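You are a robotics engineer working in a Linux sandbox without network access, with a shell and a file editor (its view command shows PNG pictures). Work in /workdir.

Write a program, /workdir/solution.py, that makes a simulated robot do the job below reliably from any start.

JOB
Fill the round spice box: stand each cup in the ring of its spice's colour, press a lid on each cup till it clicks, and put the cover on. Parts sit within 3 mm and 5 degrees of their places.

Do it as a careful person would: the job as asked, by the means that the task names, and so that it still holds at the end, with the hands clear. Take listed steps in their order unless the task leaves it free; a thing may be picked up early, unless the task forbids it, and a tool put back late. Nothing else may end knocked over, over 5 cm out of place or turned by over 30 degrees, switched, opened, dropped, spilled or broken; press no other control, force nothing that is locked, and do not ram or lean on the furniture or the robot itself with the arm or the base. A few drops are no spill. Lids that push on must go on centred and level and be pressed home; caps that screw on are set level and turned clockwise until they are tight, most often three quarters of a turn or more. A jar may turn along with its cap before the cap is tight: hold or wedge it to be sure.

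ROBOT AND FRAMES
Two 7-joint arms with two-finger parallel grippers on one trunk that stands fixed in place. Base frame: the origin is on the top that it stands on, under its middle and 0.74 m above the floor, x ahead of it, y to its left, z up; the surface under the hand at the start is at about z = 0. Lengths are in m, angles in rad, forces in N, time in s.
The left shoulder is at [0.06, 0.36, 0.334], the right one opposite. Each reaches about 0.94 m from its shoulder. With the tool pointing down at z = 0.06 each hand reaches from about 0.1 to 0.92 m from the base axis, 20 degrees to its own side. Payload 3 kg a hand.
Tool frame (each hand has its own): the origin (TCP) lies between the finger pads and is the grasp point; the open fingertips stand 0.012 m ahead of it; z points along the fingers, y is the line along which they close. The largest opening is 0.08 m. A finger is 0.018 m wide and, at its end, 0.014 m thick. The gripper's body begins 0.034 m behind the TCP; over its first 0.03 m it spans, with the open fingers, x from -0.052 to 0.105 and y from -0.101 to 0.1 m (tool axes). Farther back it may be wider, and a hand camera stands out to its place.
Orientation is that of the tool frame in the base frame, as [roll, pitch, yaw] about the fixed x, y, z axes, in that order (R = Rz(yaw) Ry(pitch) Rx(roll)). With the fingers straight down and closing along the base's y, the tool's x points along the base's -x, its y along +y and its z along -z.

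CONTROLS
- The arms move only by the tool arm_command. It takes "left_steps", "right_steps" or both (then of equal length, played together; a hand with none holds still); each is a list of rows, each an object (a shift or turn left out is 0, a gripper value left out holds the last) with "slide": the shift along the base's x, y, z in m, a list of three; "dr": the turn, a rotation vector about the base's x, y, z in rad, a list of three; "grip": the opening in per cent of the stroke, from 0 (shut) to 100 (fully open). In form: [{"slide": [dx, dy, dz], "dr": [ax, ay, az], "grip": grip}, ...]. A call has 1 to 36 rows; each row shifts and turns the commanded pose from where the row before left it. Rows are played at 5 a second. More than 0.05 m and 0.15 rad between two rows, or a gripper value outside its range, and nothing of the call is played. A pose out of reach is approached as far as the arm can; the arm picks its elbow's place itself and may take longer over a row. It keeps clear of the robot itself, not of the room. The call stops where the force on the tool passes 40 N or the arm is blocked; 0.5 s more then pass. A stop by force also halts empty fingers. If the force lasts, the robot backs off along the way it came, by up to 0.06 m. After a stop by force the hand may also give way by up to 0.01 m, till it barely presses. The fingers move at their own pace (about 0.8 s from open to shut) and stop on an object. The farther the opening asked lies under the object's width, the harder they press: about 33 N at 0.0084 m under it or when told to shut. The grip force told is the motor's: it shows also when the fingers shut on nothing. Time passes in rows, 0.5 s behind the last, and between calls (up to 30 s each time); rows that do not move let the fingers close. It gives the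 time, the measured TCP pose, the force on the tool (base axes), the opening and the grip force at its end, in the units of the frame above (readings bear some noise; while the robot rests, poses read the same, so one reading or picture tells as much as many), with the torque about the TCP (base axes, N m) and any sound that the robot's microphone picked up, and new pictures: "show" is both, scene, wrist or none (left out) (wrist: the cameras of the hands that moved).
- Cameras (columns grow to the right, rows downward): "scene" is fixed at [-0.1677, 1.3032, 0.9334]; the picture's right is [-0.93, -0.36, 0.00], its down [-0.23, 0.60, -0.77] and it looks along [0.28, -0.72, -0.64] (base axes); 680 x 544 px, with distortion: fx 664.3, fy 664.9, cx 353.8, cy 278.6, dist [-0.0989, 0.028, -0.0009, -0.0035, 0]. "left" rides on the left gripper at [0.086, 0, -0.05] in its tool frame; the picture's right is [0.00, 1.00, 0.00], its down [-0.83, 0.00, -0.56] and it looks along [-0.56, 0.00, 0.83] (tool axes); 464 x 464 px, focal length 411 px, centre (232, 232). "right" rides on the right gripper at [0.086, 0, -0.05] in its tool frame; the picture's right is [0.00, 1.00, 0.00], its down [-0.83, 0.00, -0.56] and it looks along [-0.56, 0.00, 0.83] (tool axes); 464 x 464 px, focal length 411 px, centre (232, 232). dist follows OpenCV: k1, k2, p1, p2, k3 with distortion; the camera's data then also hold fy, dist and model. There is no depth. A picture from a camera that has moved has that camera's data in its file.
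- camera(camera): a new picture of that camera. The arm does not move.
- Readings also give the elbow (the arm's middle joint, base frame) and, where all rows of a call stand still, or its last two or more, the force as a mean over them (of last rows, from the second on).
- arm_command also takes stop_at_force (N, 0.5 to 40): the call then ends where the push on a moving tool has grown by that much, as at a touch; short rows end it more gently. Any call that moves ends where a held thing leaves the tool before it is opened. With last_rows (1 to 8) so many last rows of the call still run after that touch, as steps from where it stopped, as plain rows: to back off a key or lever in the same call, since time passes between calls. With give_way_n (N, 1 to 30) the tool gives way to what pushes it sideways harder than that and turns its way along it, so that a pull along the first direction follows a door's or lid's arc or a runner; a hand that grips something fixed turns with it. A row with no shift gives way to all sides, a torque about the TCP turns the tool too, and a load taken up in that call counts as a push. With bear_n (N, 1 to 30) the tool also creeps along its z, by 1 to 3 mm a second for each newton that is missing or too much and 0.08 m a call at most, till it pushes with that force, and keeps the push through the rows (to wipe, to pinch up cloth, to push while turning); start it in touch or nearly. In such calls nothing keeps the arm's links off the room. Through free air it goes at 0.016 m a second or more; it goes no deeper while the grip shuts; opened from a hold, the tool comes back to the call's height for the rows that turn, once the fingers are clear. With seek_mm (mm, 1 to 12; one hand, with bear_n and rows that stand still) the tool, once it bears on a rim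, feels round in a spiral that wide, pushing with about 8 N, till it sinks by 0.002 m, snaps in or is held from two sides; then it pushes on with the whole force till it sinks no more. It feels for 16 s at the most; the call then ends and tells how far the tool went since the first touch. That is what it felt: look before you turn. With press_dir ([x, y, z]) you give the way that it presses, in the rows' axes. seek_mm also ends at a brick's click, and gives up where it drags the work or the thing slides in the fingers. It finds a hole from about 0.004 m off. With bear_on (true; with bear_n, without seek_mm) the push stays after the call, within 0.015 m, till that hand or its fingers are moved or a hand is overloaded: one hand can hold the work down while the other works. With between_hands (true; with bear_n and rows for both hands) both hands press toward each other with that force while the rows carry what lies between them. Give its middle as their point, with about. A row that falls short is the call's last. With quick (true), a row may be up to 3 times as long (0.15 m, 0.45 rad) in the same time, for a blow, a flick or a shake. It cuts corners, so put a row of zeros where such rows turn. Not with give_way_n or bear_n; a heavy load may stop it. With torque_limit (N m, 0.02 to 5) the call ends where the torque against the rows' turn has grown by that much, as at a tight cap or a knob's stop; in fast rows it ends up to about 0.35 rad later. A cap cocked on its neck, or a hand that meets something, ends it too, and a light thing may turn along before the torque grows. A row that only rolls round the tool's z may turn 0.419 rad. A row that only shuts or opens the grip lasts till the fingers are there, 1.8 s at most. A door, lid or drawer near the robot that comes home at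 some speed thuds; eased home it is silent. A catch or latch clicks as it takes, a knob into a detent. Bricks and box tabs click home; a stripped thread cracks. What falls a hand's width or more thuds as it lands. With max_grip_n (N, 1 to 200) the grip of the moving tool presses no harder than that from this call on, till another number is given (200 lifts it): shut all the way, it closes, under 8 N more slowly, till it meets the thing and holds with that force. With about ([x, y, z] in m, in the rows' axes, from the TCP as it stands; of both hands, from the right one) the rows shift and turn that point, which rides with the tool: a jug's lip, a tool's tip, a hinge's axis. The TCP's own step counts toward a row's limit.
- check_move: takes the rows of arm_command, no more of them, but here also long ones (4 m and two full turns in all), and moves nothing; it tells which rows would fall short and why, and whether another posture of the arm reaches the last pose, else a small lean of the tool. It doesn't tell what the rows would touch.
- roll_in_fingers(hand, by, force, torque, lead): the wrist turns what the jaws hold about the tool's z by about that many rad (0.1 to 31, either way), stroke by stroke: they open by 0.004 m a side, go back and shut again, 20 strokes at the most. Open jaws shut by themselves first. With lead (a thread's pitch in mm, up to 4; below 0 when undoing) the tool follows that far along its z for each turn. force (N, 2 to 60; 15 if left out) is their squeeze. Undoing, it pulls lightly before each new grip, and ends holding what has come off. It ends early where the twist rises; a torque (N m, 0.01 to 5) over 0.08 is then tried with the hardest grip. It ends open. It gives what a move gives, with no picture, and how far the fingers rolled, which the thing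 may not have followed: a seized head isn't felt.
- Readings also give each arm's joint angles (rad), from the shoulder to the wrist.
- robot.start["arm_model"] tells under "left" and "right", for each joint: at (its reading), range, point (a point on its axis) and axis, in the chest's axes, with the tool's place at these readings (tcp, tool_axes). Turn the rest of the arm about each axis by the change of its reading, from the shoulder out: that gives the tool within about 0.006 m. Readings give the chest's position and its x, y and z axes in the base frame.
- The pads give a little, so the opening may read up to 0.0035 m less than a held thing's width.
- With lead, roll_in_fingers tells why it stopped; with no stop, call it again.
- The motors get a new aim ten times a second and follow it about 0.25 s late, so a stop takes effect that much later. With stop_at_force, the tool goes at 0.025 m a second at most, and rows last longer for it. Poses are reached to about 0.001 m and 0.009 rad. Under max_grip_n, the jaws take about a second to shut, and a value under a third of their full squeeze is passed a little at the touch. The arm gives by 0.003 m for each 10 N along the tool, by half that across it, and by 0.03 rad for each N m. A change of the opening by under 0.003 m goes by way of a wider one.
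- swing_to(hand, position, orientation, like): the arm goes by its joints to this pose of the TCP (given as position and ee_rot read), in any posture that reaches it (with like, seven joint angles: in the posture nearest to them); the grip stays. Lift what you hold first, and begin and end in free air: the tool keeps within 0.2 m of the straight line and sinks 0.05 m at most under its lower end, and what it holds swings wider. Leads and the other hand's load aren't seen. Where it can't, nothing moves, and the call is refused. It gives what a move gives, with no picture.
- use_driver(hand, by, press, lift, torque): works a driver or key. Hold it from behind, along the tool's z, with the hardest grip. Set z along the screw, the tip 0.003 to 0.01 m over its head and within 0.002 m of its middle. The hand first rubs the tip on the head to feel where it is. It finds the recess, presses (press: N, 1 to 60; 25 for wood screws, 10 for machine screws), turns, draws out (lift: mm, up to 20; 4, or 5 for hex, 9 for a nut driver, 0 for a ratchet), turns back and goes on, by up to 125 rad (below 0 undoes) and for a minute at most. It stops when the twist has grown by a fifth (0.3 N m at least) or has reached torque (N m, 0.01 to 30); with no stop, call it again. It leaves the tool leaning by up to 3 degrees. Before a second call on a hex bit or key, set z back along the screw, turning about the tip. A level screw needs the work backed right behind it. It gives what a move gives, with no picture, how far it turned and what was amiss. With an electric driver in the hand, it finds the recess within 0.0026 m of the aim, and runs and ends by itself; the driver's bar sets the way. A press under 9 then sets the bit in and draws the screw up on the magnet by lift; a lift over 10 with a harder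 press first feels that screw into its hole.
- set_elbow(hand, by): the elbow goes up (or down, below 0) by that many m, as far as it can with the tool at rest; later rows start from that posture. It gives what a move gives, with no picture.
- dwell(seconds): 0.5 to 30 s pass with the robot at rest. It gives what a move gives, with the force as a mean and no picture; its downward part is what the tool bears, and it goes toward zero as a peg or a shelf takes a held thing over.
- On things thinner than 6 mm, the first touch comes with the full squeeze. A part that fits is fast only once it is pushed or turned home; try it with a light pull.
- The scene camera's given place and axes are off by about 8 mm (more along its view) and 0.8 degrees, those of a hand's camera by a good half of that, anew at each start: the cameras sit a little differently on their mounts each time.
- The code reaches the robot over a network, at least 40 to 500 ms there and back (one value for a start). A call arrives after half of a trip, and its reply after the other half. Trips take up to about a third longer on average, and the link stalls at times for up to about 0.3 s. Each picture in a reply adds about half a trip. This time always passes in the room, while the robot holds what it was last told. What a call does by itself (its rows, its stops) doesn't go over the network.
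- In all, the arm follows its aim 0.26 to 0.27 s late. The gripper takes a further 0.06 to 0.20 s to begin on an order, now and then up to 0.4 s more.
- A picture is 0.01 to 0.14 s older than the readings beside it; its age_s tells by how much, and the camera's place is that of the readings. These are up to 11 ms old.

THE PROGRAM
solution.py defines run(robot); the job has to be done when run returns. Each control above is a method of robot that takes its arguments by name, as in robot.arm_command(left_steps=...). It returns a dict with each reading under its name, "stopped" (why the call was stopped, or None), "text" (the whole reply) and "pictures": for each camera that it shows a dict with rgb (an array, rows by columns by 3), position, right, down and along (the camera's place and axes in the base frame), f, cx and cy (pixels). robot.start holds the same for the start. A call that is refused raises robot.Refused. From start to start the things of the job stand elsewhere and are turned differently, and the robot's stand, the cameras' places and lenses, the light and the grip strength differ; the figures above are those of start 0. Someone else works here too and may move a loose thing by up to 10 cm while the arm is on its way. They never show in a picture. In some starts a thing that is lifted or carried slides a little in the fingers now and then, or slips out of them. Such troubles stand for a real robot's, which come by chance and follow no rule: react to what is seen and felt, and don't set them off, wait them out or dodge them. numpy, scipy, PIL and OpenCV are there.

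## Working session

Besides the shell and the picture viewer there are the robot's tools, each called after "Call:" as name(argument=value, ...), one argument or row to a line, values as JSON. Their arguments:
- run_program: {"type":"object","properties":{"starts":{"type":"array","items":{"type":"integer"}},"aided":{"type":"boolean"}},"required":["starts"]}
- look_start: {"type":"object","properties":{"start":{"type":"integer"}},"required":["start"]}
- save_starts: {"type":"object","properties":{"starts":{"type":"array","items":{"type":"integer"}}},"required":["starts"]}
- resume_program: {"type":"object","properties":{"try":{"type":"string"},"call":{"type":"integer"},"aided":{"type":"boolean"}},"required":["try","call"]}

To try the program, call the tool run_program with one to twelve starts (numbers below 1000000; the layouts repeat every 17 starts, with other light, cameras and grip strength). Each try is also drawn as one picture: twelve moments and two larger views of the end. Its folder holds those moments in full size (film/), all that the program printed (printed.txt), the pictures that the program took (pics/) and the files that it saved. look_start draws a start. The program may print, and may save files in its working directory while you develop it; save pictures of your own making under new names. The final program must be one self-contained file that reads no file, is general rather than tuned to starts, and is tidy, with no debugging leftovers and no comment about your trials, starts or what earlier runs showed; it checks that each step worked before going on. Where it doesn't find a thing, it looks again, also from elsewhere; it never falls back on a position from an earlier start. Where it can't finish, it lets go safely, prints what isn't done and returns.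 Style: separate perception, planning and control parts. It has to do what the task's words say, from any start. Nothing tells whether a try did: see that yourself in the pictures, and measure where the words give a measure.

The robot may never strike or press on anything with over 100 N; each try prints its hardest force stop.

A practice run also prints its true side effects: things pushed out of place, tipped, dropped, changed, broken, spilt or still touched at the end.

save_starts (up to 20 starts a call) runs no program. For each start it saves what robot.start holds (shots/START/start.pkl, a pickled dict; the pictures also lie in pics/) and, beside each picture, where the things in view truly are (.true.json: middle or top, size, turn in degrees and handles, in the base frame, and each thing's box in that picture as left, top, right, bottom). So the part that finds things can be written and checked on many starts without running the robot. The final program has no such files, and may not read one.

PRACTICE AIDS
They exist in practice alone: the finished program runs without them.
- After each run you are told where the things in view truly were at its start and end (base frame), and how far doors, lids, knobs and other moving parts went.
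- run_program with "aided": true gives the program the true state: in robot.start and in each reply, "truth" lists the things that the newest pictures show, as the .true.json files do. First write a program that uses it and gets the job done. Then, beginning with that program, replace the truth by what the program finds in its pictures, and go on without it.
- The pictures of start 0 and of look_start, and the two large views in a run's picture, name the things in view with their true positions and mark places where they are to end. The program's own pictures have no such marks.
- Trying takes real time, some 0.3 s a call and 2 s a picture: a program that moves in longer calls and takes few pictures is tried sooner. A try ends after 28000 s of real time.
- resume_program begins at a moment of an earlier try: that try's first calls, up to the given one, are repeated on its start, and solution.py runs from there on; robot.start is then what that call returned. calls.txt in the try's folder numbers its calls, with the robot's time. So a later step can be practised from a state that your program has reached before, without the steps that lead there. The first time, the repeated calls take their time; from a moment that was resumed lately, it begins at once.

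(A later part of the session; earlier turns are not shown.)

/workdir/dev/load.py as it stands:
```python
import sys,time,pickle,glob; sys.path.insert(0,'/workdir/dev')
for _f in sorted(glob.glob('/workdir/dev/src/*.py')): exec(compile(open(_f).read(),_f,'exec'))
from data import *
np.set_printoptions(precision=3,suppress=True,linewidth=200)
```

```bash
cd /workdir; cat dev/src/e_plan.py dev/src/f_ctl.py
```

```text
# ======================================================================================
# Planning
# ======================================================================================

LIFT = 0.075          # from a grasp or a seat up to where the hand looks and travels
LOOSE_HEIGHT = 0.055  # nothing that may be moved about is taller
TRAVEL_MARGIN = 0.018
CARRY_TILT = 0.12
LEANS = (0.0, 0.15, -0.15, 0.3, -0.3, 0.45, -0.45, 0.6, -0.55, 0.75, 0.86)
LAST_JOINT_STEPS = np.linspace(JOINT_LOW[6] + 0.06, JOINT_HIGH[6] - 0.06, 45)
ANY_YAW = np.radians(np.arange(0, 360, 7.5))
RELAY_COST = 1.5
# Each arm waits high up on its own side, with the fingers down.
WAITING = np.array([-1.45, -0.55, 0.0, 2.3, 0.0, 1.39, -1.45])


def cylinder_distance(points, cylinders):
    """From each point to the nearest upright cylinder (x, y, radius, top, and a tube's bore); below 0 inside."""
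    least = np.full(points.shape[:-1], np.inf)
    for x, y, radius, top, *bore in cylinders:
        off_axis, over = np.hypot(points[..., 0] - x, points[..., 1] - y), points[..., 2] - top
        out = np.maximum(off_axis - radius, bore[0] - off_axis) if bore else off_axis - radius
        least = np.minimum(least, np.where((out > 0) & (over > 0), np.hypot(out, over), np.maximum(out, over)))
    return least


def placed(points, position, rotation):
    return position[:, None] + points @ rotation.transpose(0, 2, 1)


def standard_grip(hand, kind, lean, short=0.0):
    """The usual hold on a part; leaning fingers may stop short of its middle by so much."""
    fingertip = 0.012 * np.cos(lean) + 0.009 * abs(np.sin(lean))
    grasp = np.array([0.006 * np.sin(lean) + short * np.sign(lean), 0, SHAPES[kind].grip_height + fingertip])
    return Grip(hand, kind, lean, -grasp @ tool_rotation(0, lean))


def open_to_grasp(kind):
    return SHAPES[kind].grip_width + 0.018


def open_to_release(kind):
    return SHAPES[kind].grip_width + 0.0055


def way_up(low, rotation):
    """Three tool positions from a low one up. A leaning hand also backs off, so that its camera sees the spot."""
    back = -0.7 * LIFT * rotation[..., 2] * np.array([1, 1, 0])
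    return [low, low + 0.45 * LIFT * UP + 0.2 * back, low + LIFT * UP + back]


def posture_cost(joints):
    """Low for an arm with its elbow up, well bent and far from its joints' ends."""
    margin = joint_margin(joints)
    return ((8 * np.clip(0.4 - margin, 0, None) ** 2 + 120 * np.clip(0.16 - margin, 0, None) ** 2).sum(-1)
            + 0.12 * (joints[..., [2, 4]] ** 2).sum(-1) + 3 * np.clip(1.0 - joints[..., 3], 0, None) ** 2)


def travel_cost(start, goal):
    return 0.12 * np.linalg.norm(goal - start, axis=-1)


@dataclass
class Stance:
    """A way to bring a grip down on a spot: the arm's joints above it and at it."""
    grip: Grip
    foot: np.ndarray
    yaw: float
    high: np.ndarray
    low: np.ndarray
    cost: float
    on_box: bool = False


class Planner:
    """Finds postures and paths that keep clear of the robot, the clutter and the parts."""

    def __init__(self):
        self.random = np.random.default_rng(0)
        self.set_clutter(np.full(MAP_SHAPE[:2], TALL_HEIGHT))

    def set_clutter(self, heights):
        solid = heights[..., None] > np.arange(MAP_SHAPE[2]) * MAP_CELL
        self.clutter = (ndimage.distance_transform_edt(~solid) - ndimage.distance_transform_edt(solid)) * MAP_CELL

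    def fixed_distance(self, points):
        cells = np.moveaxis((points - MAP_CORNER) / MAP_CELL, -1, 0)
        return np.minimum(ndimage.map_coordinates(self.clutter, cells, order=1, mode="nearest"),
                          cylinder_distance(points, STAND))

    def arm_clearance(self, hand, joints, other_arm):
        """The least distance of the arm from itself, the other arm and the room; the hand counts for the first two."""
        spheres = arm_spheres(*link_frames(hand, joints))
        a, b = SELF_PAIRS
        own = np.linalg.norm(spheres[:, a] - spheres[:, b], axis=2) - SPHERE_RADIUS[a] - SPHERE_RADIUS[b]
        others = arm_spheres(*link_frames(OTHER[hand], other_arm))[0]
        apart = cdist(spheres.reshape(-1, 3), others) - SPHERE_RADIUS
        apart = apart.min(1).reshape(len(spheres), -1) - SPHERE_RADIUS - 0.015
        links = (SPHERE_LINK >= 2) & (SPHERE_LINK < 7)
        centres = spheres[:, links]
        room = np.minimum.reduce([self.fixed_distance(centres), centres[..., 2] - LOOSE_HEIGHT, centres[..., 0] + 0.33])
        return np.minimum.reduce([own.min(1), apart.min(1), (room - SPHERE_RADIUS[links]).min(1)])

    def travel_clearance(self, hand, joints, other_arm, grip):
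        """The same with the hand and its load, which must pass over all loose things."""
        outline = hand_outline(FULL_OPENING) if grip is None else np.vstack([hand_outline(0.05), grip.outline()])
        points = placed(outline, *tool_pose(hand, joints))
        room = np.minimum(self.fixed_distance(points), points[..., 2] - LOOSE_HEIGHT)
        return np.minimum(room.min(1), self.arm_clearance(hand, joints, other_arm))

    # ---- where the arm stands to grasp, to set down and to look

    def postures(self, hand, position, rotation, margin):
        """All joint solutions (4, poses, steps, 7) over the last joint's range; NaN where there is none."""
        count, steps = len(position), len(LAST_JOINT_STEPS)
        joints = all_postures(hand, position.repeat(steps, 0), rotation.repeat(steps, 0), np.tile(LAST_JOINT_STEPS, count))
        joints[~(joint_margin(joints).min(2) > margin)] = np.nan
        return joints.reshape(4, count, steps, 7)

    def finger_room(self, way, rotation, cylinders, opening):
        """For each way down, the least gap between the hand and the things round it."""
        middle = way[0].mean(0)
        near = [c for c in cylinders if np.hypot(c[0] - middle[0], c[1] - middle[1]) < c[2] + 0.2]
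        gap = np.inf
        for position in way:
            points = placed(hand_outline(opening), position, rotation)
            distance = np.minimum(self.fixed_distance(points), cylinder_distance(points, near))
            gap = np.minimum(gap, np.where(points[..., 2].min(1) > 0.0005, distance.min(1), -1))
        return gap

    def stances(self, grip, foot, yaws, cylinders, opening, margin):
        """The best stances that bring the grip down on a spot between these cylinders.

        A single yaw is one that was chosen before; it may have lost a little of its room since.
        """
        low, rotation = grip.tool_poses(foot, yaws)
        way = way_up(low, rotation)
        gap = self.finger_room(way, rotation, cylinders, opening)
        fits = np.nonzero(gap > (0.0007 if len(yaws) > 1 else -0.0003))[0]
        if not len(fits):
            return []
        lows, highs = (self.postures(grip.hand, position[fits], rotation[fits], margin) for position in (way[0], way[2]))
        branch, pose, step = np.nonzero(np.abs(lows - highs).max(3) < 0.6)
        lows, highs, pose = lows[branch, pose, step], highs[branch, pose, step], fits[pose]
        cost = (posture_cost(lows) + posture_cost(highs)) / 2 + 0.004 / (gap[pose] + 0.002)
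        order = np.argsort(cost)[:500]
        if not len(order):
            return []
        clear = np.minimum(*(self.arm_clearance(grip.hand, joints[order], WAITING) for joints in (lows, highs)))
        cost[order] += 60 * np.clip(0.02 - clear, 0, None)
        chosen = []
        for i in sorted(order[clear > 0.001], key=cost.__getitem__):
            if len(chosen) < 14 and all(np.abs(highs[i] - stance.high).max() > 0.35 for stance in chosen):
                chosen.append(Stance(grip, foot, yaws[pose[i]], highs[i], lows[i], cost[i]))
        return chosen

    def viewpoints(self, hand, target, distance, slant, yaws, start):
        """Postures, best first, from which the camera looks at a point, by so much off the vertical."""
        rotation = tool_rotation(yaws, CAMERA_LEAN - slant)
        sight = rotation @ np.array([-np.sin(CAMERA_LEAN), 0, np.cos(CAMERA_LEAN)])
        joints = self.postures(hand, target - distance * sight - rotation @ CAMERA_PLACE, rotation, 0.08).reshape(-1, 7)
        joints = joints[~np.isnan(joints[:, 0])]
        joints = joints[np.argsort(posture_cost(joints) + travel_cost(start, joints))[:300]]
        chosen = []
        for posture in joints[self.travel_clearance(hand, joints, WAITING, None) > TRAVEL_MARGIN] if len(joints) else []:
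            if all(np.abs(posture - earlier).max() > 0.5 for earlier in chosen):
                chosen.append(posture)
        return chosen[:4]

    def table_stances(self, grip, foot, scene, part=None, yaws=ANY_YAW):
        """For taking this part from the table, or for setting one down on it."""
        cylinders = scene.cylinders(but=part) + (part.cylinders()[:-1] if part else [])
        fingertips = ((hand_outline(0) - grip.foot) @ grip.axis).min()
        foot = np.r_[foot[:2], max(foot[2], 0.0015 - fingertips)]
        return self.stances(grip, foot, yaws, cylinders, open_to_grasp(grip.kind), 0.03)

    def seat_stances(self, grip, scene, ring, yaws=None):
        """For a cup or a lid in this ring, or for the cover on the box."""
        if abs(grip.lean) > 0.5:
            return []
        box = scene.box
        stances = self.stances(grip, box.seat(grip.kind, ring), box.yaw + ANY_YAW if yaws is None else yaws,
                               scene.part_cylinders() + box.cylinders(but=ring), open_to_release(grip.kind), 0.06)
        return [replace(stance, cost=stance.cost + posture_cost(stance.low) + 6 * grip.lean ** 2, on_box=True)
                for stance in stances]

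    def transfers(self, part, scene, ring, joints):
        """Ways to move a part, best first: a stance to take it, and one on which it can then be brought down.

        That is over its seat if the same grip serves there; else over a spot where it can be taken anew.
        """
        seats = {(hand, lean): self.seat_stances(standard_grip(hand, part.kind, lean), scene, ring)
                 for hand in HANDS for lean in LEANS}
        least, finisher = min(((stances[0].cost, hand) for (hand, _), stances in seats.items() if stances), default=(0, None))
        options = []
        for lean, short in [(lean, 0) for lean in LEANS] + [(lean, 0.004) for lean in LEANS[-3:]]:
            penalty = (1.5 if lean > 0 else 4) * lean ** 2 + 200 * short
            if finisher is None or (len(options) > 8 and sorted(cost for cost, *_ in options)[8] < least + penalty):
                continue
            for hand in HANDS:
                for take in self.table_stances(standard_grip(hand, part.kind, lean, short), part.foot, scene, part):
                    direct = min((seat.cost + travel_cost(take.high, seat.high) for seat in seats[hand, lean]), default=np.inf)
                    cost = take.cost + penalty + travel_cost(joints[hand], take.high) + travel_cost(joints[OTHER[hand]], WAITING)
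                    options += [(cost + direct, take, True)] if direct < np.inf else []
                    options.append((cost + least + RELAY_COST, take, False))
        rest = replace(scene, parts=[other for other in scene.parts if other is not part])
        for _, take, direct in sorted(options, key=lambda option: option[0])[:24]:
            grip = take.grip
            puts = self.to_seat(grip, rest, ring, take.high) if direct else self.to_table(grip, scene, take.high, finisher)
            put = next(puts, None)
            if put:
                yield take, put

    def reachable(self, stances, start):
        """Of the best few stances, those to which the load can be carried upright."""
        for stance in sorted(stances, key=lambda stance: stance.cost + travel_cost(start, stance.high))[:3]:
            if self.route(stance.grip.hand, start, stance.high, WAITING, stance.grip, 40):
                yield stance

    def to_seat(self, grip, scene, ring, start):
        yield from self.reachable(self.seat_stances(grip, scene, ring), start)

    def to_table(self, grip, scene, start, next_hand):
        for spot in self.free_spots(grip.kind, scene, tool_pose(grip.hand, start)[0][0], {grip.hand, next_hand}):
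            yield from self.reachable(self.table_stances(grip, spot, scene), start)

    def free_spots(self, kind, scene, near, hands):
        """Spots of bare table that are handy for these hands, best first."""
        spots = map_points()[::2, ::2].reshape(-1, 3)
        spots = spots[(np.abs(spots[:, 0] - 0.33) < 0.24) & (np.abs(spots[:, 1] - scene.box.centre[1]) < 0.4)]
        room = np.minimum(cylinder_distance(spots, scene.cylinders()), self.fixed_distance(spots + 0.1 * UP) - 0.02)
        room = np.minimum(room, self.fixed_distance(spots + 0.01 * UP)) - SHAPES[kind].radius
        cost = 0.5 * np.linalg.norm(spots - near, axis=1) + 15 * np.clip(0.06 - room, 0, None)
        for hand in hands:
            reach = np.linalg.norm((spots - SHOULDER * MIRROR[hand])[:, :2], axis=1)
            cost += 8 * np.clip(np.abs(reach - 0.53) - 0.14, 0, None)
        chosen = []
        for i in np.argsort(cost):
            if len(chosen) < 3 and room[i] > 0.02 and all(np.linalg.norm(spots[i] - spot) > 0.06 for spot in chosen):
                chosen.append(spots[i])
        return chosen

    # ---- how it gets there

    def waiting_posture(self, hand, grip):
        """Out of the other arm's way, with any load upright."""
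        return Route(self, hand, WAITING, WAITING, WAITING, grip).levelled(WAITING[None])[0]

    def route(self, hand, start, goal, other_arm, grip=None, tries=150):
        """Postures between which the arm can swing by its joints, a load kept upright; None if none are found."""
        return Route(self, hand, start, goal, other_arm, grip).search(tries)


class Route:
    """A search for one path: straight if it can be, else by two trees that grow together."""

    def __init__(self, planner, hand, start, goal, other_arm, grip):
        self.planner, self.hand, self.other_arm, self.grip = planner, hand, other_arm, grip
        self.ends = np.array([start, goal])
        self.end_clearance = planner.travel_clearance(hand, self.ends, other_arm, grip)
        heights, rotations = tool_pose(hand, self.ends)
        self.floor = heights[:, 2].min() + 0.005
        self.most_tilt = CARRY_TILT + (self.tilt(rotations).max() if grip else 0)

    def tilt(self, rotation):
        return np.arccos(np.clip((rotation @ self.grip.axis)[:, 2], -1, 1))

    def allowed(self, joints):
        """The margin grows from what the two ends have to the full one."""
        away = np.linalg.norm(joints[:, None] - self.ends, axis=2)
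        needed = np.minimum((self.end_clearance - 0.002 + 0.02 * away).min(1), TRAVEL_MARGIN)
        good = self.planner.travel_clearance(self.hand, joints, self.other_arm, self.grip) >= needed
        good &= joint_margin(joints).min(1) > min(0.03, joint_margin(self.ends).min() - 1e-6)
        return good & (self.tilt(tool_pose(self.hand, joints)[1]) <= self.most_tilt) if self.grip else good

    def line(self, a, b, step):
        return np.linspace(a, b, int(np.abs(b - a).max() / step) + 3)

    def levelled(self, joints):
        """The nearest postures with the load upright and the hand no lower than at the ends."""
        for _ in range(8):
            position, rotation, jacobian = tool_jacobian(self.hand, joints)
            error = np.clip(self.floor - position[:, 2:], 0, None)
            if self.grip:
                error = np.c_[error, np.cross(rotation @ self.grip.axis, UP)[:, :2]]
            joints = np.clip(joints + least_step(jacobian[:, 2:2 + error.shape[1]], error), JOINT_LOW + 0.04, JOINT_HIGH - 0.04)
        return joints

    def advance(self, a, b):
        """The postures that can be passed on the levelled way from a to b, and whether they get there."""
        way = self.line(a, b, 0.05)
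        way[1:-1] = self.levelled(way[1:-1])
        good = self.allowed(way[1:]) & (np.abs(np.diff(way, axis=0)).max(1) < 0.15)
        return way[1:1 + np.cumprod(good).sum()], good.all()

    def can_swing(self, a, b):
        way = self.line(a, b, 0.03)
        position = tool_pose(self.hand, way)[0]
        straight = np.linspace(position[0], position[-1], len(way))
        return (np.linalg.norm(position - straight, axis=1).max() < 0.12
                and position[:, 2].min() > position[[0, -1], 2].min() - 0.03 and self.allowed(way).all())

    def shortened(self, way):
        swings, at = [], 0
        while at < len(way) - 1:
            reach = len(way) - 1 - at
            while reach > 1 and not self.can_swing(way[at], way[at + reach]):
                reach = int(reach * 0.75)
            at += reach
            swings.append(way[at])
        return swings

    def search(self, tries):
        start, goal = self.ends
        way, arrived = self.advance(start, goal)
        if arrived:
            return self.shortened([start, *way])
        trees = [[[start]], [[goal]]]  # each a list of ways from its root
        random = self.planner.random
        for attempt in range(tries):
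            middle = start + random.uniform(-0.1, 1.1) * (goal - start)
            aim = self.levelled(np.clip(middle + random.normal(0, 0.25 + attempt / 120, (1, 7)), JOINT_LOW, JOINT_HIGH))[0]
            grown = []
            for tree in trees[::1 if attempt % 2 else -1]:
                branch = min(tree, key=lambda known: np.linalg.norm(known[-1] - aim))
                way, arrived = self.advance(branch[-1], aim)
                if len(way) < 2:
                    break
                tree += [[*branch, *way[:count]] for count in (*range(6, len(way), 6), len(way))]
                grown.append(tree[-1])
                aim = way[-1]
            if len(grown) == 2 and arrived:
                there, back = grown[::1 if attempt % 2 else -1]
                return self.shortened(there + back[-2::-1])
        return None


# ======================================================================================
# Control
# ======================================================================================

MOST_ROWS = 36
CREEP = 0.0015   # the length of a row where a touch is likely
GUARD_FORCE = 5  # a move through what should be free air ends at this touch


class Arms:
    """Turns postures, short straight moves and grips into calls of the robot, and keeps its last readings."""

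    def __init__(self, robot):
        self.robot, self.state = robot, robot.start
        self.corrections = {hand: np.zeros(6) for hand in HANDS}

    def joints(self, hand):
        return np.array(self.state[hand + "_joint angles"])

    def pose(self, hand):
        return np.array(self.state[hand + "_position"]), Rotation.from_euler("xyz", self.state[hand + "_ee_rot"]).as_matrix()

    def opening(self, hand):
        return self.state[hand + "_opening"]

    def heard_click(self):
        return any(sound in str(self.state.get("heard")) for sound in ("snap", "click"))

    def picture(self, hand):
        """A picture from the wrist, once that has come to rest."""
        self.state = self.robot.dwell(seconds=0.5)
        picture = self.robot.camera(camera=hand)["pictures"][hand]
        return View(hand, picture, self.pose(hand), self.opening(hand), self.corrections[hand])

    def rows(self, hand, rows, **options):
        """False if the robot refuses them or is stopped."""
        try:
            self.state = self.robot.arm_command(**{hand + "_steps": rows}, **options)
        except self.robot.Refused:
            return False
        return not self.state["stopped"]

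    def set_opening(self, hand, opening):
        self.rows(hand, [{"grip": float(np.clip(100 * opening / FULL_OPENING, 0, 100))}])

    def swing(self, hand, joints):
        """Go by the joints to a posture. False if the robot refuses or is stopped."""
        position, rotation = (part[0] for part in tool_pose(hand, joints))
        try:
            self.state = self.robot.swing_to(hand=hand, position=position.tolist(), like=np.asarray(joints).tolist(),
                                             orientation=Rotation.from_matrix(rotation).as_euler("xyz").tolist())
        except self.robot.Refused:
            return False
        return not self.state["stopped"]

    def slide(self, hand, way, rotation=None, step=0.012, **options):
        """Go straight from point to point nearby, turning on the first stretch. False if the robot is stopped."""
        here, axes = self.pose(hand)
        spin = np.zeros(3) if rotation is None else Rotation.from_matrix(rotation @ axes.T).as_rotvec()
        rows = []
        for point in way:
            count = int(max(np.linalg.norm(point - here) / step, np.linalg.norm(spin) / 0.06)) + 1
            rows += [{"slide": ((point - here) / count).tolist(), "dr": (spin / count).tolist()}] * count
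            here, spin = point, np.zeros(3)
        return all(self.rows(hand, rows[i:i + MOST_ROWS], **options) for i in range(0, len(rows), MOST_ROWS))

    def bring_foot(self, grip, foot):
        """Take out what is left between the place of the grip's foot and its aim."""
        for _ in range(3):
            miss = foot - grip.foot_at(self.pose(grip.hand))
            if np.abs(miss).max() < 0.0006:
                break
            if not self.slide(grip.hand, [self.pose(grip.hand)[0] + miss], step=CREEP, stop_at_force=GUARD_FORCE):
                return False
        return True

    def push_down(self, hand, depth, force):
        """Go slowly down by so much, or until the tool pushes with this force. True if it did push."""
        return not self.slide(hand, [self.pose(hand)[0] - depth * UP], step=CREEP, stop_at_force=force)
```

```bash
cd /workdir; cat dev/src/g_job.py
```

```text
# ======================================================================================
# The job
# ======================================================================================

SAFE_HEIGHT = 0.42
# Bearing and reach from the arm's base of each spot that the survey looks at, the camera's distance and its slant.
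SURVEY_VIEWS = {hand: [(side * bearing, 0.325, 0.56, -0.06) for bearing in (1.1, 0.35, -0.35, -1.05)]
                + [(side * bearing, 0.54, 0.5, 0.1) for bearing in (-0.5, 0.3)] for hand, side in zip(HANDS, (1, -1))}
# Distance, slant, yaw and sideways aim of the pictures of the box by which a camera is calibrated.
CALIBRATION_VIEWS = ((0.3, 0.0, 0.7, 0.0), (0.2, 0.6, -0.6, 0.03), (0.22, 0.3, 0.6, -0.04),
                     (0.19, 0.6, 1.8, -0.03), (0.22, 0.3, 3.0, 0.04), (0.2, 0.5, 4.2, 0.0))
ENTRY = {"cup": 0.017, "lid": 0.011, "cover": 0.013}  # over its seat, a part is lined up at this height
SEAT_FORCE = {"cup": 6, "lid": 12, "cover": 6}
ATTEMPTS, ROUNDS = 7, 3


class Setback(Exception):
    """A step didn't go as planned; the job looks again and tries anew."""


class OutOfReach(Setback):
    """No part that would do can be taken for now."""


class Job:
    def __init__(self, robot):
        self.arms, self.planner, self.scene = Arms(robot), Planner(), Scene()
        self.load = None       # the grip on the part that a hand holds
        self.lost_at = None  # where a part has just gone missing

    # ---- getting about

    def grip_of(self, hand):
        return self.load if self.load and self.load.hand == hand else None

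    def follow(self, hand, goal):
        """Take one arm to a posture. False if there is no way or the robot refuses it."""
        route = self.planner.route(hand, self.arms.joints(hand), goal, self.arms.joints(OTHER[hand]), self.grip_of(hand))
        for posture in route or []:
            arrived = self.arms.swing(hand, posture)
            self.check_load()
            if not arrived:
                return False
        return route is not None

    def park(self, hand):
        goal = self.planner.waiting_posture(hand, self.grip_of(hand))
        return np.abs(self.arms.joints(hand) - goal).max() < 0.2 or self.follow(hand, goal)

    def travel(self, hand, goal):
        self.park(OTHER[hand])
        return self.follow(hand, goal)

    def rise(self, hand):
        """Go up from wherever the hand is low, to a height at which it can travel."""
        position, rotation = self.arms.pose(hand)
        lowest = self.load.foot_at((position, rotation))[2] if self.grip_of(hand) else position[2] - 0.015
        if lowest < LOOSE_HEIGHT + TRAVEL_MARGIN:
            self.arms.slide(hand, way_up(position, rotation)[1:], stop_at_force=15)

    # ---- looking

    def look(self, hand, target, distance, slant, yaws):
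        """A picture of a spot; None if the hand can't get to such a view."""
        if self.grip_of(hand):
            return None
        for posture in self.planner.viewpoints(hand, target, distance, slant, np.atleast_1d(yaws), self.arms.joints(hand)):
            if self.travel(hand, posture):
                if self.arms.opening(hand) < FULL_OPENING - 0.003:
                    self.arms.set_opening(hand, FULL_OPENING)
                return self.arms.picture(hand)
        return None

    def look_from_above(self, spot, distance):
        for hand in sorted(HANDS, key=lambda hand: np.linalg.norm(spot - SHOULDER * MIRROR[hand])):
            for slant in (0.1, 0.4):
                view = self.look(hand, spot, distance, slant, ANY_YAW[::3])
                if view:
                    return view
        return None

    def survey(self, swivel=0.0):
        """Pictures of the whole table from high up."""
        views = []
        for hand, rounds in SURVEY_VIEWS.items():
            base = SHOULDER * MIRROR[hand] * [1, 1, 0]
            for bearing, reach, height, slant in rounds:
                views.append(self.look(hand, base + reach * heading(bearing + swivel), height, slant,
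                                       bearing + swivel + np.array([0, -0.2, 0.2])))
        return [view for view in views if view]

    def read_survey(self, views):
        self.scene.parts = []
        for view in views:
            view.correct(self.arms.corrections[view.hand])
            update_parts(self.scene, view, 0.33)
        self.planner.set_clutter(clutter_heights(views, self.scene.cylinders() + list(STAND)))

    def sight_box(self, views):
        known = self.scene.box or Box(np.zeros(3), 0.0)
        found = [sighting for view in views if (sighting := find_box(view, known, view.aim(), 0.33))]
        if found:
            self.scene.box = max(found, key=lambda sighting: sighting[0])[1]
        return bool(found)

    def calibrate_cameras(self):
        """A hand that is too far off for a view takes it from another side, or leans its camera towards the box."""
        views = []
        for hand in HANDS:
            for distance, slant, yaw, aside in CALIBRATION_VIEWS:
                yaw = yaw * MIRROR[hand][1]
                aim = self.scene.box.centre + RING_HEIGHT * UP + aside * heading(yaw + np.pi / 2)
                choices = [(slant, yaw + np.linspace(-0.5, 0.5, 5))] + [(slant - more, ANY_YAW[::2]) for more in (0, 0.3, 0.6, 0.9)]
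                views.append(next(filter(None, (self.look(hand, aim, distance, *choice) for choice in choices)), None))
        result = calibrate([view for view in views if view], self.scene.box)
        if result:
            self.arms.corrections, self.scene.box = result
        return bool(result)

    def get_to_know_the_table(self):
        for hand in HANDS:
            position = self.arms.pose(hand)[0]
            self.arms.slide(hand, [np.r_[position[:2], max(position[2], SAFE_HEIGHT)]], step=0.04)
        for swivel in (0.0, 0.3, -0.3):
            views = self.survey(swivel)
            if self.sight_box(views):
                self.read_survey(views)
                if self.calibrate_cameras():
                    self.read_survey(views)
                    return True
        return False

    def wanted(self, kind, spice):
        """The parts that would do, the best first. If none is known, it looks for one."""
        def matching():
            return [part for part in self.scene.parts if (part.kind, part.spice) == (kind, spice)]

        if self.lost_at is not None:
            view, self.lost_at = self.look_from_above(self.lost_at * [1, 1, 0], 0.4), None
            if view:
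                update_parts(self.scene, view, 0.25)
                note("looked", *[p for p in self.scene.parts if np.linalg.norm(p.foot - view.aim()) < 0.15])
        for swivel in (0.0, 0.3):
            for view in [] if matching() else self.survey(swivel):
                update_parts(self.scene, view, 0.33)
        return sorted(matching(), key=lambda part: -part.trust)

    def find_box_again(self):
        view = self.look_from_above(self.scene.box.centre, 0.4)
        if not (view and self.sight_box([view])) and not self.sight_box(self.survey()):
            raise Setback("the box isn't to be seen")
        view = self.look_from_above(self.scene.box.centre, 0.26)
        self.scene.box = (view and locate_box(view, self.scene.box)) or self.scene.box

    # ---- taking a part

    def lose(self, part, reason):
        self.scene.remove(part)
        self.lost_at = part.foot
        raise Setback(reason)

    def check_load(self):
        if self.load and self.arms.opening(self.load.hand) < SHAPES[self.load.kind].grip_width - 0.005:
            self.lost_at, self.load = self.load.foot_at(self.arms.pose(self.load.hand)), None
            raise Setback("it has left the fingers")

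    def measure_load(self, view):
        grip, score = locate_held(view, self.load)
        note("held", (grip.foot - self.load.foot) * 1e3, round(grip.lean - self.load.lean, 3), round(score, 2))
        if score > FAIR_SCORE:
            self.load = grip
        return score > FAIR_SCORE

    def pick_up(self, kind, spice, ring):
        """Take a part that would do. Gives the stance on which it is to be brought down."""
        for part in self.wanted(kind, spice)[:3]:
            for take, put in self.planner.transfers(part, self.scene, ring, {hand: self.arms.joints(hand) for hand in HANDS}):
                note("take", part, take, put)
                if self.travel(take.grip.hand, take.high):
                    self.grasp(part, take)
                    return put
        raise OutOfReach("none is found within reach")

    def check_place(self, hand, part, reach, least_score):
        """Look whether the part still stands where it was seen. Gives the picture and the part's place in it."""
        view = self.arms.picture(hand)
        fix = locate(view, part.kind, part.foot, reach)
        note("place", fix, (fix.foot - part.foot) * 1e3)
        if fix.score < least_score:
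            self.lose(part, "it isn't where it was seen")
        return view, fix.foot

    def close_in(self, part, stance):
        """Bring the open fingers down round a part, with a look at each stage of the way."""
        grip, hand = stance.grip, stance.grip.hand
        view, part.foot = self.check_place(hand, part, 0.008, FAIR_SCORE)
        update_parts(self.scene, view, 0.15)
        if part.kind == "cup" and spice_in(view, part.foot) not in (part.spice, None):
            self.lose(part, "it holds another spice")
        if (np.linalg.norm(part.foot - stance.foot) > 0.012
                or not self.planner.table_stances(grip, part.foot, self.scene, part, np.array([stance.yaw]))):
            raise Setback("things aren't placed as they were")
        low, rotation = grip.tool_poses(part.foot + 0.004 * UP, stance.yaw)
        for point, least_score in zip(way_up(low, rotation)[1::-1], (0.33, POOR_SCORE)):
            if not self.arms.slide(hand, [point], rotation, stop_at_force=GUARD_FORCE):
                self.lose(part, "the fingers met something on the way down")
            self.check_place(hand, part, 0.002, least_score)
        self.arms.bring_foot(grip, part.foot)
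        note("at grasp", (grip.foot_at(self.arms.pose(hand)) - part.foot) * 1e3)

    def grasp(self, part, stance):
        hand = stance.grip.hand
        self.arms.set_opening(hand, open_to_grasp(part.kind))
        self.close_in(part, stance)
        self.arms.set_opening(hand, 0)
        if abs(self.arms.opening(hand) - SHAPES[part.kind].grip_width) > 0.003:
            self.arms.set_opening(hand, open_to_grasp(part.kind))
            self.lose(part, "the fingers didn't close on it")
        self.load = stance.grip.taken(part.foot, self.arms.pose(hand))
        self.scene.remove(part)
        self.arms.slide(hand, way_up(*self.arms.pose(hand))[1:])
        self.check_load()

    # ---- bringing it down

    def lower(self, foot, yaw, entry):
        """Bring the load down until it is lined up at this height over a spot."""
        low, rotation = self.load.tool_poses(foot, yaw)
        free = (self.arms.slide(self.load.hand, [way_up(low, rotation)[1], low + entry * UP], rotation, stop_at_force=GUARD_FORCE)
                and self.arms.bring_foot(self.load, foot + entry * UP))
        self.check_load()
        if not free:
            raise Setback("it met something on the way down")

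    def let_go(self):
        hand, kind, self.load = self.load.hand, self.load.kind, None
        self.arms.set_opening(hand, open_to_release(kind))
        self.arms.slide(hand, way_up(*self.arms.pose(hand))[1:], stop_at_force=GUARD_FORCE)

    def set_down(self, stance, spice):
        """Stand the load on the table."""
        hand, kind = self.load.hand, self.load.kind
        view = self.arms.picture(hand)
        self.measure_load(view)
        update_parts(self.scene, view.past(self.load), 0.15)
        if not self.planner.table_stances(stance.grip, stance.foot, self.scene, yaws=np.array([stance.yaw])):
            raise Setback("the spot for it isn't free")
        self.lower(stance.foot, stance.yaw, 0.005)
        self.arms.push_down(hand, 0.008, 3)
        self.scene.parts.append(Part(kind, self.load.foot_at(self.arms.pose(hand)) * [1, 1, 0], spice, trust=99))
        self.let_go()

    def find_seat(self, view, stance, ring):
        """Where the load's foot is to go, by a picture from above the seat."""
        kind, view = self.load.kind, view.past(self.load)
        box = locate_box(view, self.scene.box)
        if box is None:
            self.find_box_again()
            raise Setback("the box has been moved")
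        self.scene.box, seat = box, locate_seat(view, box, kind, ring)
        note("box", (seat - stance.foot) * 1e3)
        if (np.linalg.norm(seat - stance.foot) > 0.012 or abs(self.load.lean - stance.grip.lean) > 0.1
                or not self.planner.seat_stances(self.load, self.scene, ring, np.array([stance.yaw]))):
            raise Setback("the box or the hold isn't as planned")
        return seat

    def push_home(self, seat):
        """Push the load down on its seat. A lid is home when it clicks, another part when it stops at the right depth."""
        hand, kind = self.load.hand, self.load.kind
        for force in SEAT_FORCE[kind] * np.array([1, 1, 1, 1.5]):
            foot = self.load.foot_at(self.arms.pose(hand))
            if np.linalg.norm((foot - seat)[:2]) > 0.001:
                self.arms.bring_foot(self.load, np.r_[seat[:2], foot[2] + 0.001])
            touched = self.arms.push_down(hand, max(foot[2] - seat[2], 0) + force / 3000 + 0.002, float(force))
            clicked = self.arms.heard_click()
            self.check_load()
            gap = self.load.foot_at(self.arms.pose(hand))[2] - seat[2]
            note("pushed", (self.load.foot_at(self.arms.pose(hand)) - seat) * 1e3, clicked, self.arms.state[hand + "_wrist_force"], touched)
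            if clicked if kind == "lid" else touched and abs(gap) < 0.0035:
                return True
        return False

    def seat(self, stance, ring):
        """Put the load in its place, let go, and look whether it has stayed there."""
        hand, kind = self.load.hand, self.load.kind
        view = self.arms.picture(hand)
        self.measure_load(view)
        seat = self.find_seat(view, stance, ring)
        self.lower(seat, stance.yaw, ENTRY[kind])
        note("entry", (self.load.foot_at(self.arms.pose(hand)) - seat) * 1e3)
        if not self.push_home(seat):
            raise Setback("it didn't go home")
        self.let_go()
        box = self.scene.box.with_part(kind, ring)
        views = chain([self.arms.picture(hand)], (self.look_from_above(box.ring(ring), distance) for distance in (0.18, 0.25)))
        view = next((view for view in views if view and is_in_place(view, box, kind, ring)), None)
        if view is None:
            self.lost_at = seat
            raise Setback("it isn't to be seen in its place")
        self.scene.box = confirm_box(view, box) or box

    def carry_to(self, stances):
        """Take the load to the first of these stances that the arm gets to."""
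        for stance in stances:
            if self.travel(self.load.hand, stance.high):
                return stance
        raise Setback("there is no way on with it")

    def ways_on(self, ring=None):
        """Stances for the load: over its seat in this ring if it can get there, else over the table."""
        if ring is not None:
            yield from self.planner.to_seat(self.load, self.scene, ring, self.arms.joints(self.load.hand))
        yield from self.planner.to_table(self.load, self.scene, self.arms.joints(self.load.hand), self.load.hand)

    def recover(self, name, setback):
        print(f"{name}: {setback}")
        for hand in HANDS:
            self.rise(hand)

    def put_aside(self, spice):
        """Stand any load on the table; with no way there, let it down where it is."""
        for _ in range(3):
            try:
                if self.load:
                    self.set_down(self.carry_to(self.ways_on()), spice)
            except Setback as setback:
                self.recover("putting it aside", setback)
        if self.load:
            self.arms.push_down(self.load.hand, self.load.foot_at(self.arms.pose(self.load.hand))[2] + 0.003, 3)
            self.let_go()

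    # ---- the job as a whole

    def fit(self, kind, ring):
        """Bring the part that belongs in this ring, or on the box, to its seat. It ends with empty hands."""
        spice = self.scene.box.spices[ring] if kind == "cup" else ""
        for _ in range(ATTEMPTS):
            try:
                planned = [] if self.load else [self.pick_up(kind, spice, ring)]
                stance = self.carry_to(chain(planned, self.ways_on(ring)))
                if stance.on_box:
                    return self.seat(stance, ring)
                self.set_down(stance, spice)
            except Setback as setback:
                self.recover(f"{spice} {kind}".strip(), setback)
                if isinstance(setback, OutOfReach):
                    break
        self.put_aside(spice)

    def fill_box(self):
        """Cups, lids, cover. A part that can't be fitted now gets another turn after the others of its kind."""
        for kind in SHAPES:
            for _ in range(ROUNDS):
                for ring in self.scene.box.lacking(kind):
                    self.fit(kind, ring)
            if self.scene.box.lacking(kind):
                return

    def report(self):
        box = self.scene.box
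        if box is None or not box.spices:
            return "Not done: the box wasn't found, so nothing was moved."
        undone = [f"the {box.spices[ring]} {kind}" for kind in ("cup", "lid") for ring in box.lacking(kind)]
        return "Done." if box.covered else f"Not fitted: {', '.join(undone + ['the cover'])}."

    def work(self):
        if self.get_to_know_the_table():
            self.fill_box()
        for hand in HANDS:
            self.park(hand)
        print(self.report())


def run(robot):
    Job(robot).work()
```

```bash
cd /workdir; cat dev/rp.py dev/sub.py; ls runs | tail -30; grep -n -i -B12 -A25 "didn't go home" runs/019_start10/notes.txt | cut -c1-260 | head -120
```

```text
exec(open('/workdir/dev/load.py').read())
def note(*a): pass
class Run:
    def __init__(s,d):
        d=(glob.glob(f'/workdir/runs/{d}')+glob.glob(f'/workdir/runs/{d}*'))[0]; D=pickle.load(open(d+'/spy.pkl','rb')); s.pics,s.log=D['pics'],D['log']
    def rgb(s,i): return cv2.imdecode(s.pics[i]['pic']['rgb'],1)
    def view(s,i,corr=None):
        p=s.pics[i]; return View(p['hand'],dict(p['pic'],rgb=s.rgb(i)),p['tool'],p['opening'],p['corr'] if corr is None else corr)
    def scene(s,i):
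        p=s.pics[i]; import copy; return Scene(p['box'] and Box(**copy.deepcopy(p['box'])),[Part(**q) for q in p['parts']])
    def load(s,i): return s.pics[i]['load'] and Grip(**s.pics[i]['load'])
    def truth(s,i,name=''): return [t for t in s.pics[i]['truth'] or [] if name in t['name']]
    def im(s,i,k=1): return cv2.resize(s.rgb(i)[...,::-1],None,fx=k,fy=k,interpolation=cv2.INTER_CUBIC)
def draw(im,v,kind,foot,axis=UP,col=(0,0,255),cyl=()):
    k=im.shape[0]/464; pts,_=outline_of(kind,foot,axis,v.position); pts=foot+pts; pts=pts[in_plain_sight(pts,v.position,cyl)]
    for u in v.project(pts):
        if abs(u).max()<2000: cv2.circle(im,tuple(np.round((u+.5)*k-.5).astype(int).tolist()),1 if k>1.5 else 0,col,-1)
    return im
def sheet(ims,cols,f='/workdir/dev/a.png'):
    ims=list(ims); ims+=[np.zeros_like(ims[0])]*(-len(ims)%cols); cv2.imwrite(f,np.vstack([np.hstack(ims[i:i+cols]) for i in range(0,len(ims),cols)]))
def show(R,a,b,name='xx'):
    for i in range(a-1,b):
        n,k,r=R.log[i]
        if n in('camera','dwell'): print(i+1,n); continue
        h='left' if 'left_steps' in k or k.get('hand')=='left' else 'right'
        st=k.get(h+'_steps')
        print(i+1,n[:5],h,r.get('time_s'),len(st) if st else '', st and np.round(np.sum([s.get('slide',[0,0,0]) for s in st],0),4), r.get(h+'_position'),r.get(h+'_ee_rot'),r.get(h+'_wrist_force'),r.get(h+'_opening'),r.get(h+'_joint angles'),(r.get('stopped') or '')[:70],r.get('heard') or '',[(t['centre'],t['tilt']) for t in r.get('truth') or [] if name in t['name'] and np.linalg.norm(np.array(t['centre'])-r[h+'_position'])<0.16][:8])
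def sub(p,*pairs):
    p='/workdir/dev/src/'+p; s=open(p).read()
    for a,b in pairs:
        if isinstance(a,tuple):
            i=s.index(a[0]); j=s.index(a[1],i) if a[1] else len(s); s=s[:i]+b+s[j:]
        else:
            assert a in s,(p,a); s=s.replace(a,b)
    open(p,'w').write(s)
006_start16
006_start9
007_start3
008_start3
009_start3
010_start13
011_start10
012_start2
013_start19
014_start5
015_start2
016_start2
017_start0
017_start5
018_start1
018_start13
018_start3
018_start5
019_start10
019_start11
019_start12
019_start14
019_start15
019_start16
019_start2
019_start4
019_start6
019_start7
019_start8
019_start9
69-   471.2 #254 p53 place fix(0.2067,-0.2073 s0.55 v1.00) [-1.18 -0.63  0.  ]
70-   475.1 #257 p54 place fix(0.2062,-0.2074 s0.58 v1.00) [-0.52 -0.07  0.  ]
71-   478.2 #260 p55 place fix(0.2055,-0.2081 s0.48 v1.00) [-1.24 -0.74  0.  ]
72-   481.3 #263 p55 at grasp [-0.26 -0.37  0.3 ]
73-   488.4 #268 p56 held [-0.06 -0.5  -0.89] -0.013 0.55
74-   488.4 #268 p56 seat fix(0.3895,0.0721 s0.60 v0.76) [0. 0. 0.]
75-   488.4 #268 p56 box [-0.76  0.3   0.  ]
76-   493.8 #269 p56 entry [ 0.42  0.31 17.28]
77-   495.8 #270 p56 pushed [0.02 0.21 9.78] False [-0.5, -0.3, 0.6] True
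78-   497.1 #271 p56 pushed [0.12 0.11 9.68] False [-1.1, -0.6, 0.7] True
79-   498.6 #272 p56 pushed [-0.26 -0.56  9.09] False [-2.6, -1.9, 1.2] True
80-   500.2 #273 p56 pushed [-0.58 -1.09  8.28] False [-1.2, -0.8, 2.0] True
81:coriander cup: it didn't go home
82-   505.9 #277 p57 held [ 3.82 -0.01 -0.45] -0.119 0.57
83-   505.9 #277 p57 seat fix(0.3897,0.0719 s0.58 v0.72) [ 0.   -0.09  0.  ]
84-   505.9 #277 p57 box [ 0.18 -0.18  0.  ]
85-coriander cup: the box or the hold isn't as planned
86-coriander cup: there is no way on with it
87-coriander cup: there is no way on with it
88-coriander cup: there is no way on with it
89-coriander cup: there is no way on with it
90-coriander cup: there is no way on with it
91-putting it aside: there is no way on with it
92-putting it aside: there is no way on with it
93-putting it aside: there is no way on with it
94-   551.1 #281 p57 take cinnamon cup(0.170,-0.018 t3.6) [left lean 0.15 yaw 3.80 at [0.17, -0.018, 0.0] c0.1 m0.37] [left lean 0.15 yaw 4.45 at [0.335, 0.104, 0.004] c0.9 m0.37]
95-   558.7 #285 p58 place fix(0.1703,-0.0186 s0.57 v1.00) [ 0.   -0.74  0.  ]
96-   562.5 #288 p59 place fix(0.1698,-0.0187 s0.59 v1.00) [-0.46 -0.08  0.  ]
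97-   565.6 #291 p60 place fix(0.1695,-0.0192 s0.56 v0.94) [-0.83 -0.58  0.  ]
98-   567.8 #293 p60 at grasp [-0.3  -0.11 -0.11]
99-   577.0 #300 p61 held [-0.05 -0.3  -0.59] -0.011 0.54
100-   577.0 #300 p61 seat fix(0.3347,0.1034 s0.65 v0.71) [-0.09  0.19  0.  ]
101-   577.0 #300 p61 box [ 0.02 -0.36  0.  ]
102-   581.1 #301 p61 entry [-0.15 -0.55 16.96]
103-   584.4 #302 p61 pushed [-0.25 -0.85  0.86] False [-0.1, -0.5, 0.4] True
104-   590.3 #306 p62 seated fix(0.3371,0.1028 s0.57 v0.85) [ 2.32 -0.37  0.  ] 0
105-coriander cup: none is found within reach
106-coriander cup: none is found within reach
```

```bash
cd /workdir; for s in 11 9 12 2; do echo == $s; grep -n -A40 "take  *cover" runs/019_start$s/notes.txt | cut -c1-220 | head -40; done; nproc; free -g
```

```text
== 11
189:   988.1 #580 p110 take  cover(0.396,0.369 t1.5) [right lean 0.15 yaw 4.06 at [0.396, 0.369, 0.0] c0.5 m0.58] [right lean 0.15 yaw 4.18 at [0.336, 0.128, 0.026] c0.4 m0.57]
190-   999.3 #584 p111 place fix(0.3974,0.3706 s0.81 v0.72) [1.3 1.3 0. ]
191-cover: things aren't placed as they were
192:   999.3 #584 p111 take  cover(0.397,0.371 t1.5) [right lean -0.30 yaw 2.62 at [0.397, 0.371, 0.0] c1.7 m0.33] [right lean -0.30 yaw 3.65 at [0.336, 0.128, 0.026] c0.8 m0.95]
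193-  1009.0 #589 p112 place fix(0.3970,0.3709 s0.71 v0.61) [-0.38  0.28  0.  ]
194-  1012.9 #592 p113 place fix(0.3970,0.3711 s0.54 v0.51) [-0.08  0.15  0.  ]
195-  1016.1 #595 p114 place fix(0.3968,0.3710 s0.47 v0.31) [-0.26  0.13  0.  ]
196-  1018.9 #597 p114 at grasp [ 0.56 -0.42  0.48]
197-  1026.8 #603 p115 held [-3.13 -0.46  1.01] 0.053 0.41
198-  1026.8 #603 p115 seat fix(0.3355,0.1272 s0.77 v1.00) [-0.45 -0.54  0.  ]
199-  1026.8 #603 p115 box [ 0.27 -0.54  0.  ]
200-  1037.8 #607 p115 entry [ 0.46 -0.11 13.63]
201-  1040.2 #608 p115 pushed [1.69 0.52 3.11] False [-1.4, 0.3, -2.3] True
202-  1045.9 #612 p116 seated fix(0.3362,0.1276 s0.33 v0.64) [ 0.29 -0.19  0.  ] 0
203-  1060.2 #620 p117 seated fix(0.3336,0.1276 s0.44 v0.18) [-2.35 -0.16  0.  ] 0
204-Done.
205-real 1728 cpu 201
== 9
195:  1120.1 #610 p112 take  cover(0.417,0.597 t1.9) [left lean 0.00 yaw 6.02 at [0.417, 0.597, 0.0] c0.5 m0.43] [left lean 0.00 yaw 4.84 at [0.38, 0.08, 0.0] c0.1 m0.42]
196-  1140.9 #618 p113 place fix(0.4182,0.5973 s0.69 v0.67) [1.1 0.2 0. ]
197-  1145.0 #621 p114 place fix(0.4189,0.5972 s0.62 v0.39) [ 0.68 -0.08  0.  ]
198-  1148.6 #624 p115 place fix(0.4195,0.5969 s0.61 v0.21) [ 1.33 -0.35  0.  ]
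199-  1150.5 #625 p115 at grasp [ 0.1  -0.36 -0.4 ]
200-  1159.8 #631 p116 held [-1.21 -0.48 -1.65] 0.025 0.67
201:  1171.2 #635 p116 take  cover(0.380,0.080 t99.0) [right lean -0.15 yaw 1.83 at [0.38, 0.08, 0.0] c0.5 m0.75] [right lean -0.15 yaw 8.50 at [0.323, 0.351, 0.026] c0.4 m0.73]
202-  1189.9 #644 p117 place fix(0.3806,0.0801 s0.75 v0.62) [ 0.77 -0.1   0.  ]
203-  1194.2 #647 p118 place fix(0.3805,0.0808 s0.69 v0.38) [-0.08  0.63  0.  ]
204-  1197.8 #650 p119 place fix(0.3806,0.0807 s0.46 v0.31) [0.   0.59 0.  ]
205-  1200.3 #652 p119 at grasp [ 0.51 -0.12 -0.11]
206-  1207.3 #657 p120 held [ 1.24 -0.17 -2.04] -0.009 0.61
207-  1207.3 #657 p120 seat fix(0.3228,0.3516 s0.71 v1.00) [0.27 0.46 0.  ]
208-  1207.3 #657 p120 box [-0.87  0.15  0.  ]
209-  1212.8 #658 p120 entry [ 0.15 -0.1  12.93]
210-  1215.5 #659 p120 pushed [ 0.47 -0.57  3.73] False [0.1, -0.7, -2.3] True
211-  1216.7 #660 p120 pushed [ 0.65 -0.4   3.73] False [0.2, 0.1, -2.2] True
212-  1218.0 #661 p120 pushed [ 0.65 -0.4   3.73] False [-0.3, -0.4, -2.8] True
213-  1219.5 #662 p120 pushed [ 0.63 -0.44  3.73] False [0.3, -3.6, -1.2] True
214-cover: it didn't go home
215-  1225.5 #666 p121 held [1.   0.51 0.02] -0.009 0.73
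216-  1225.5 #666 p121 seat fix(0.3230,0.3512 s0.72 v1.00) [0.27 0.45 0.  ]
217-  1225.5 #666 p121 box [ 0.24 -0.44  0.  ]
218-  1234.3 #670 p121 entry [-0.52 -0.33 12.55]
219-  1236.8 #671 p121 pushed [-0.09 -0.79  3.45] False [1.3, -0.9, -2.8] True
220-  1243.0 #675 p122 seated fix(0.3220,0.3511 s0.64 v0.64) [-0.77  0.38  0.  ] 0
221-Done.
222-real 1902 cpu 213
== 12
181:  1023.0 #549 p108 take  cover(0.401,0.424 t1.7) [right lean -0.30 yaw 1.31 at [0.401, 0.424, 0.0] c0.7 m0.33] [right lean -0.30 yaw 7.30 at [0.343, 0.153, 0.026] c0.8 m0.65]
182-  1035.9 #553 p109 place fix(0.4022,0.4251 s0.69 v0.65) [0.87 0.87 0.  ]
183-  1040.2 #556 p110 place fix(0.4027,0.4260 s0.59 v0.52) [0.47 0.95 0.  ]
184-  1043.8 #559 p111 place fix(0.4026,0.4258 s0.50 v0.31) [0.34 0.67 0.  ]
185-  1047.2 #562 p111 at grasp [-0.59 -1.17 -0.22]
186-  1055.0 #567 p112 held [ 1.88 -0.06 -2.85] -0.001 0.48
187-  1055.0 #567 p112 seat fix(0.3428,0.1535 s0.68 v1.00) [0.28 0.56 0.  ]
188-  1055.0 #567 p112 box [-0.07  0.17  0.  ]
189-  1066.8 #568 p112 entry [ 0.45  0.35 12.67]
190-  1069.3 #569 p112 pushed [0.05 0.15 4.87] False [0.5, -0.4, -2.3] True
191-  1070.7 #570 p112 pushed [-0.02  0.01  4.77] False [-0.4, -0.7, -2.0] True
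192-  1072.0 #571 p112 pushed [ 0.07 -0.14  4.57] False [-0.6, -1.5, -3.2] True
193-  1073.7 #572 p112 pushed [-0.13 -0.04  4.47] False [0.0, 0.9, -3.0] True
194-cover: it didn't go home
195-  1079.8 #576 p113 held [-0.3   0.28  0.82] 0.002 0.6
196-  1079.8 #576 p113 seat fix(0.3426,0.1535 s0.64 v1.00) [0.18 0.55 0.  ]
197-  1079.8 #576 p113 box [-0.07  0.01  0.  ]
198-  1086.7 #578 p113 entry [ 0.24 -0.12 12.57]
199-  1089.4 #579 p113 pushed [ 0.34 -0.22  3.77] False [-0.3, -0.1, -1.6] True
200-  1091.0 #580 p113 pushed [-0.45 -0.78  1.57] False [-1.6, -3.0, -0.9] True
201-  1097.3 #584 p114 seated fix(0.3434,0.1538 s0.67 v0.63) [0.96 0.87 0.  ] 0
202-Done.
203-real 1715 cpu 195
== 2
171:   891.3 #505 p101 take  cover(0.409,0.196 t2.6) [left lean -0.15 yaw 2.62 at [0.409, 0.196, 0.0] c0.4 m0.39] [left lean -0.15 yaw 8.43 at [0.367, -0.062, 0.026] c0.4 m0.44]
172-   902.4 #509 p102 place fix(0.4096,0.1957 s0.68 v0.60) [ 0.65 -0.37  0.  ]
173-   906.4 #512 p103 place fix(0.4089,0.1958 s0.59 v0.40) [-0.77  0.15  0.  ]
174-   909.7 #515 p104 place fix(0.4088,0.1956 s0.46 v0.26) [-0.83 -0.13  0.  ]
175-   911.2 #516 p104 at grasp [0.05 0.36 0.29]
176-   917.9 #521 p105 held [ 0.3   0.04 -1.21] -0.002 0.72
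177-   917.9 #521 p105 seat fix(0.3675,-0.0615 s0.62 v1.00) [0.44 0.27 0.  ]
178-   917.9 #521 p105 box [ 0.35 -0.23  0.  ]
179-   924.0 #523 p105 entry [-0.58  0.07 13.15]
180-   926.9 #524 p105 pushed [-0.37 -0.55  1.05] False [-0.4, -1.5, -3.0] True
181-   932.9 #528 p106 seated fix(0.3669,-0.0616 s0.69 v0.60) [-0.19  0.19  0.  ] 0
182-Done.
183-real 1565 cpu 179
2
               total        used        free      shared  buff/cache   available
Mem:               3           0           3           0           0           3
Swap:              0           0           0
```

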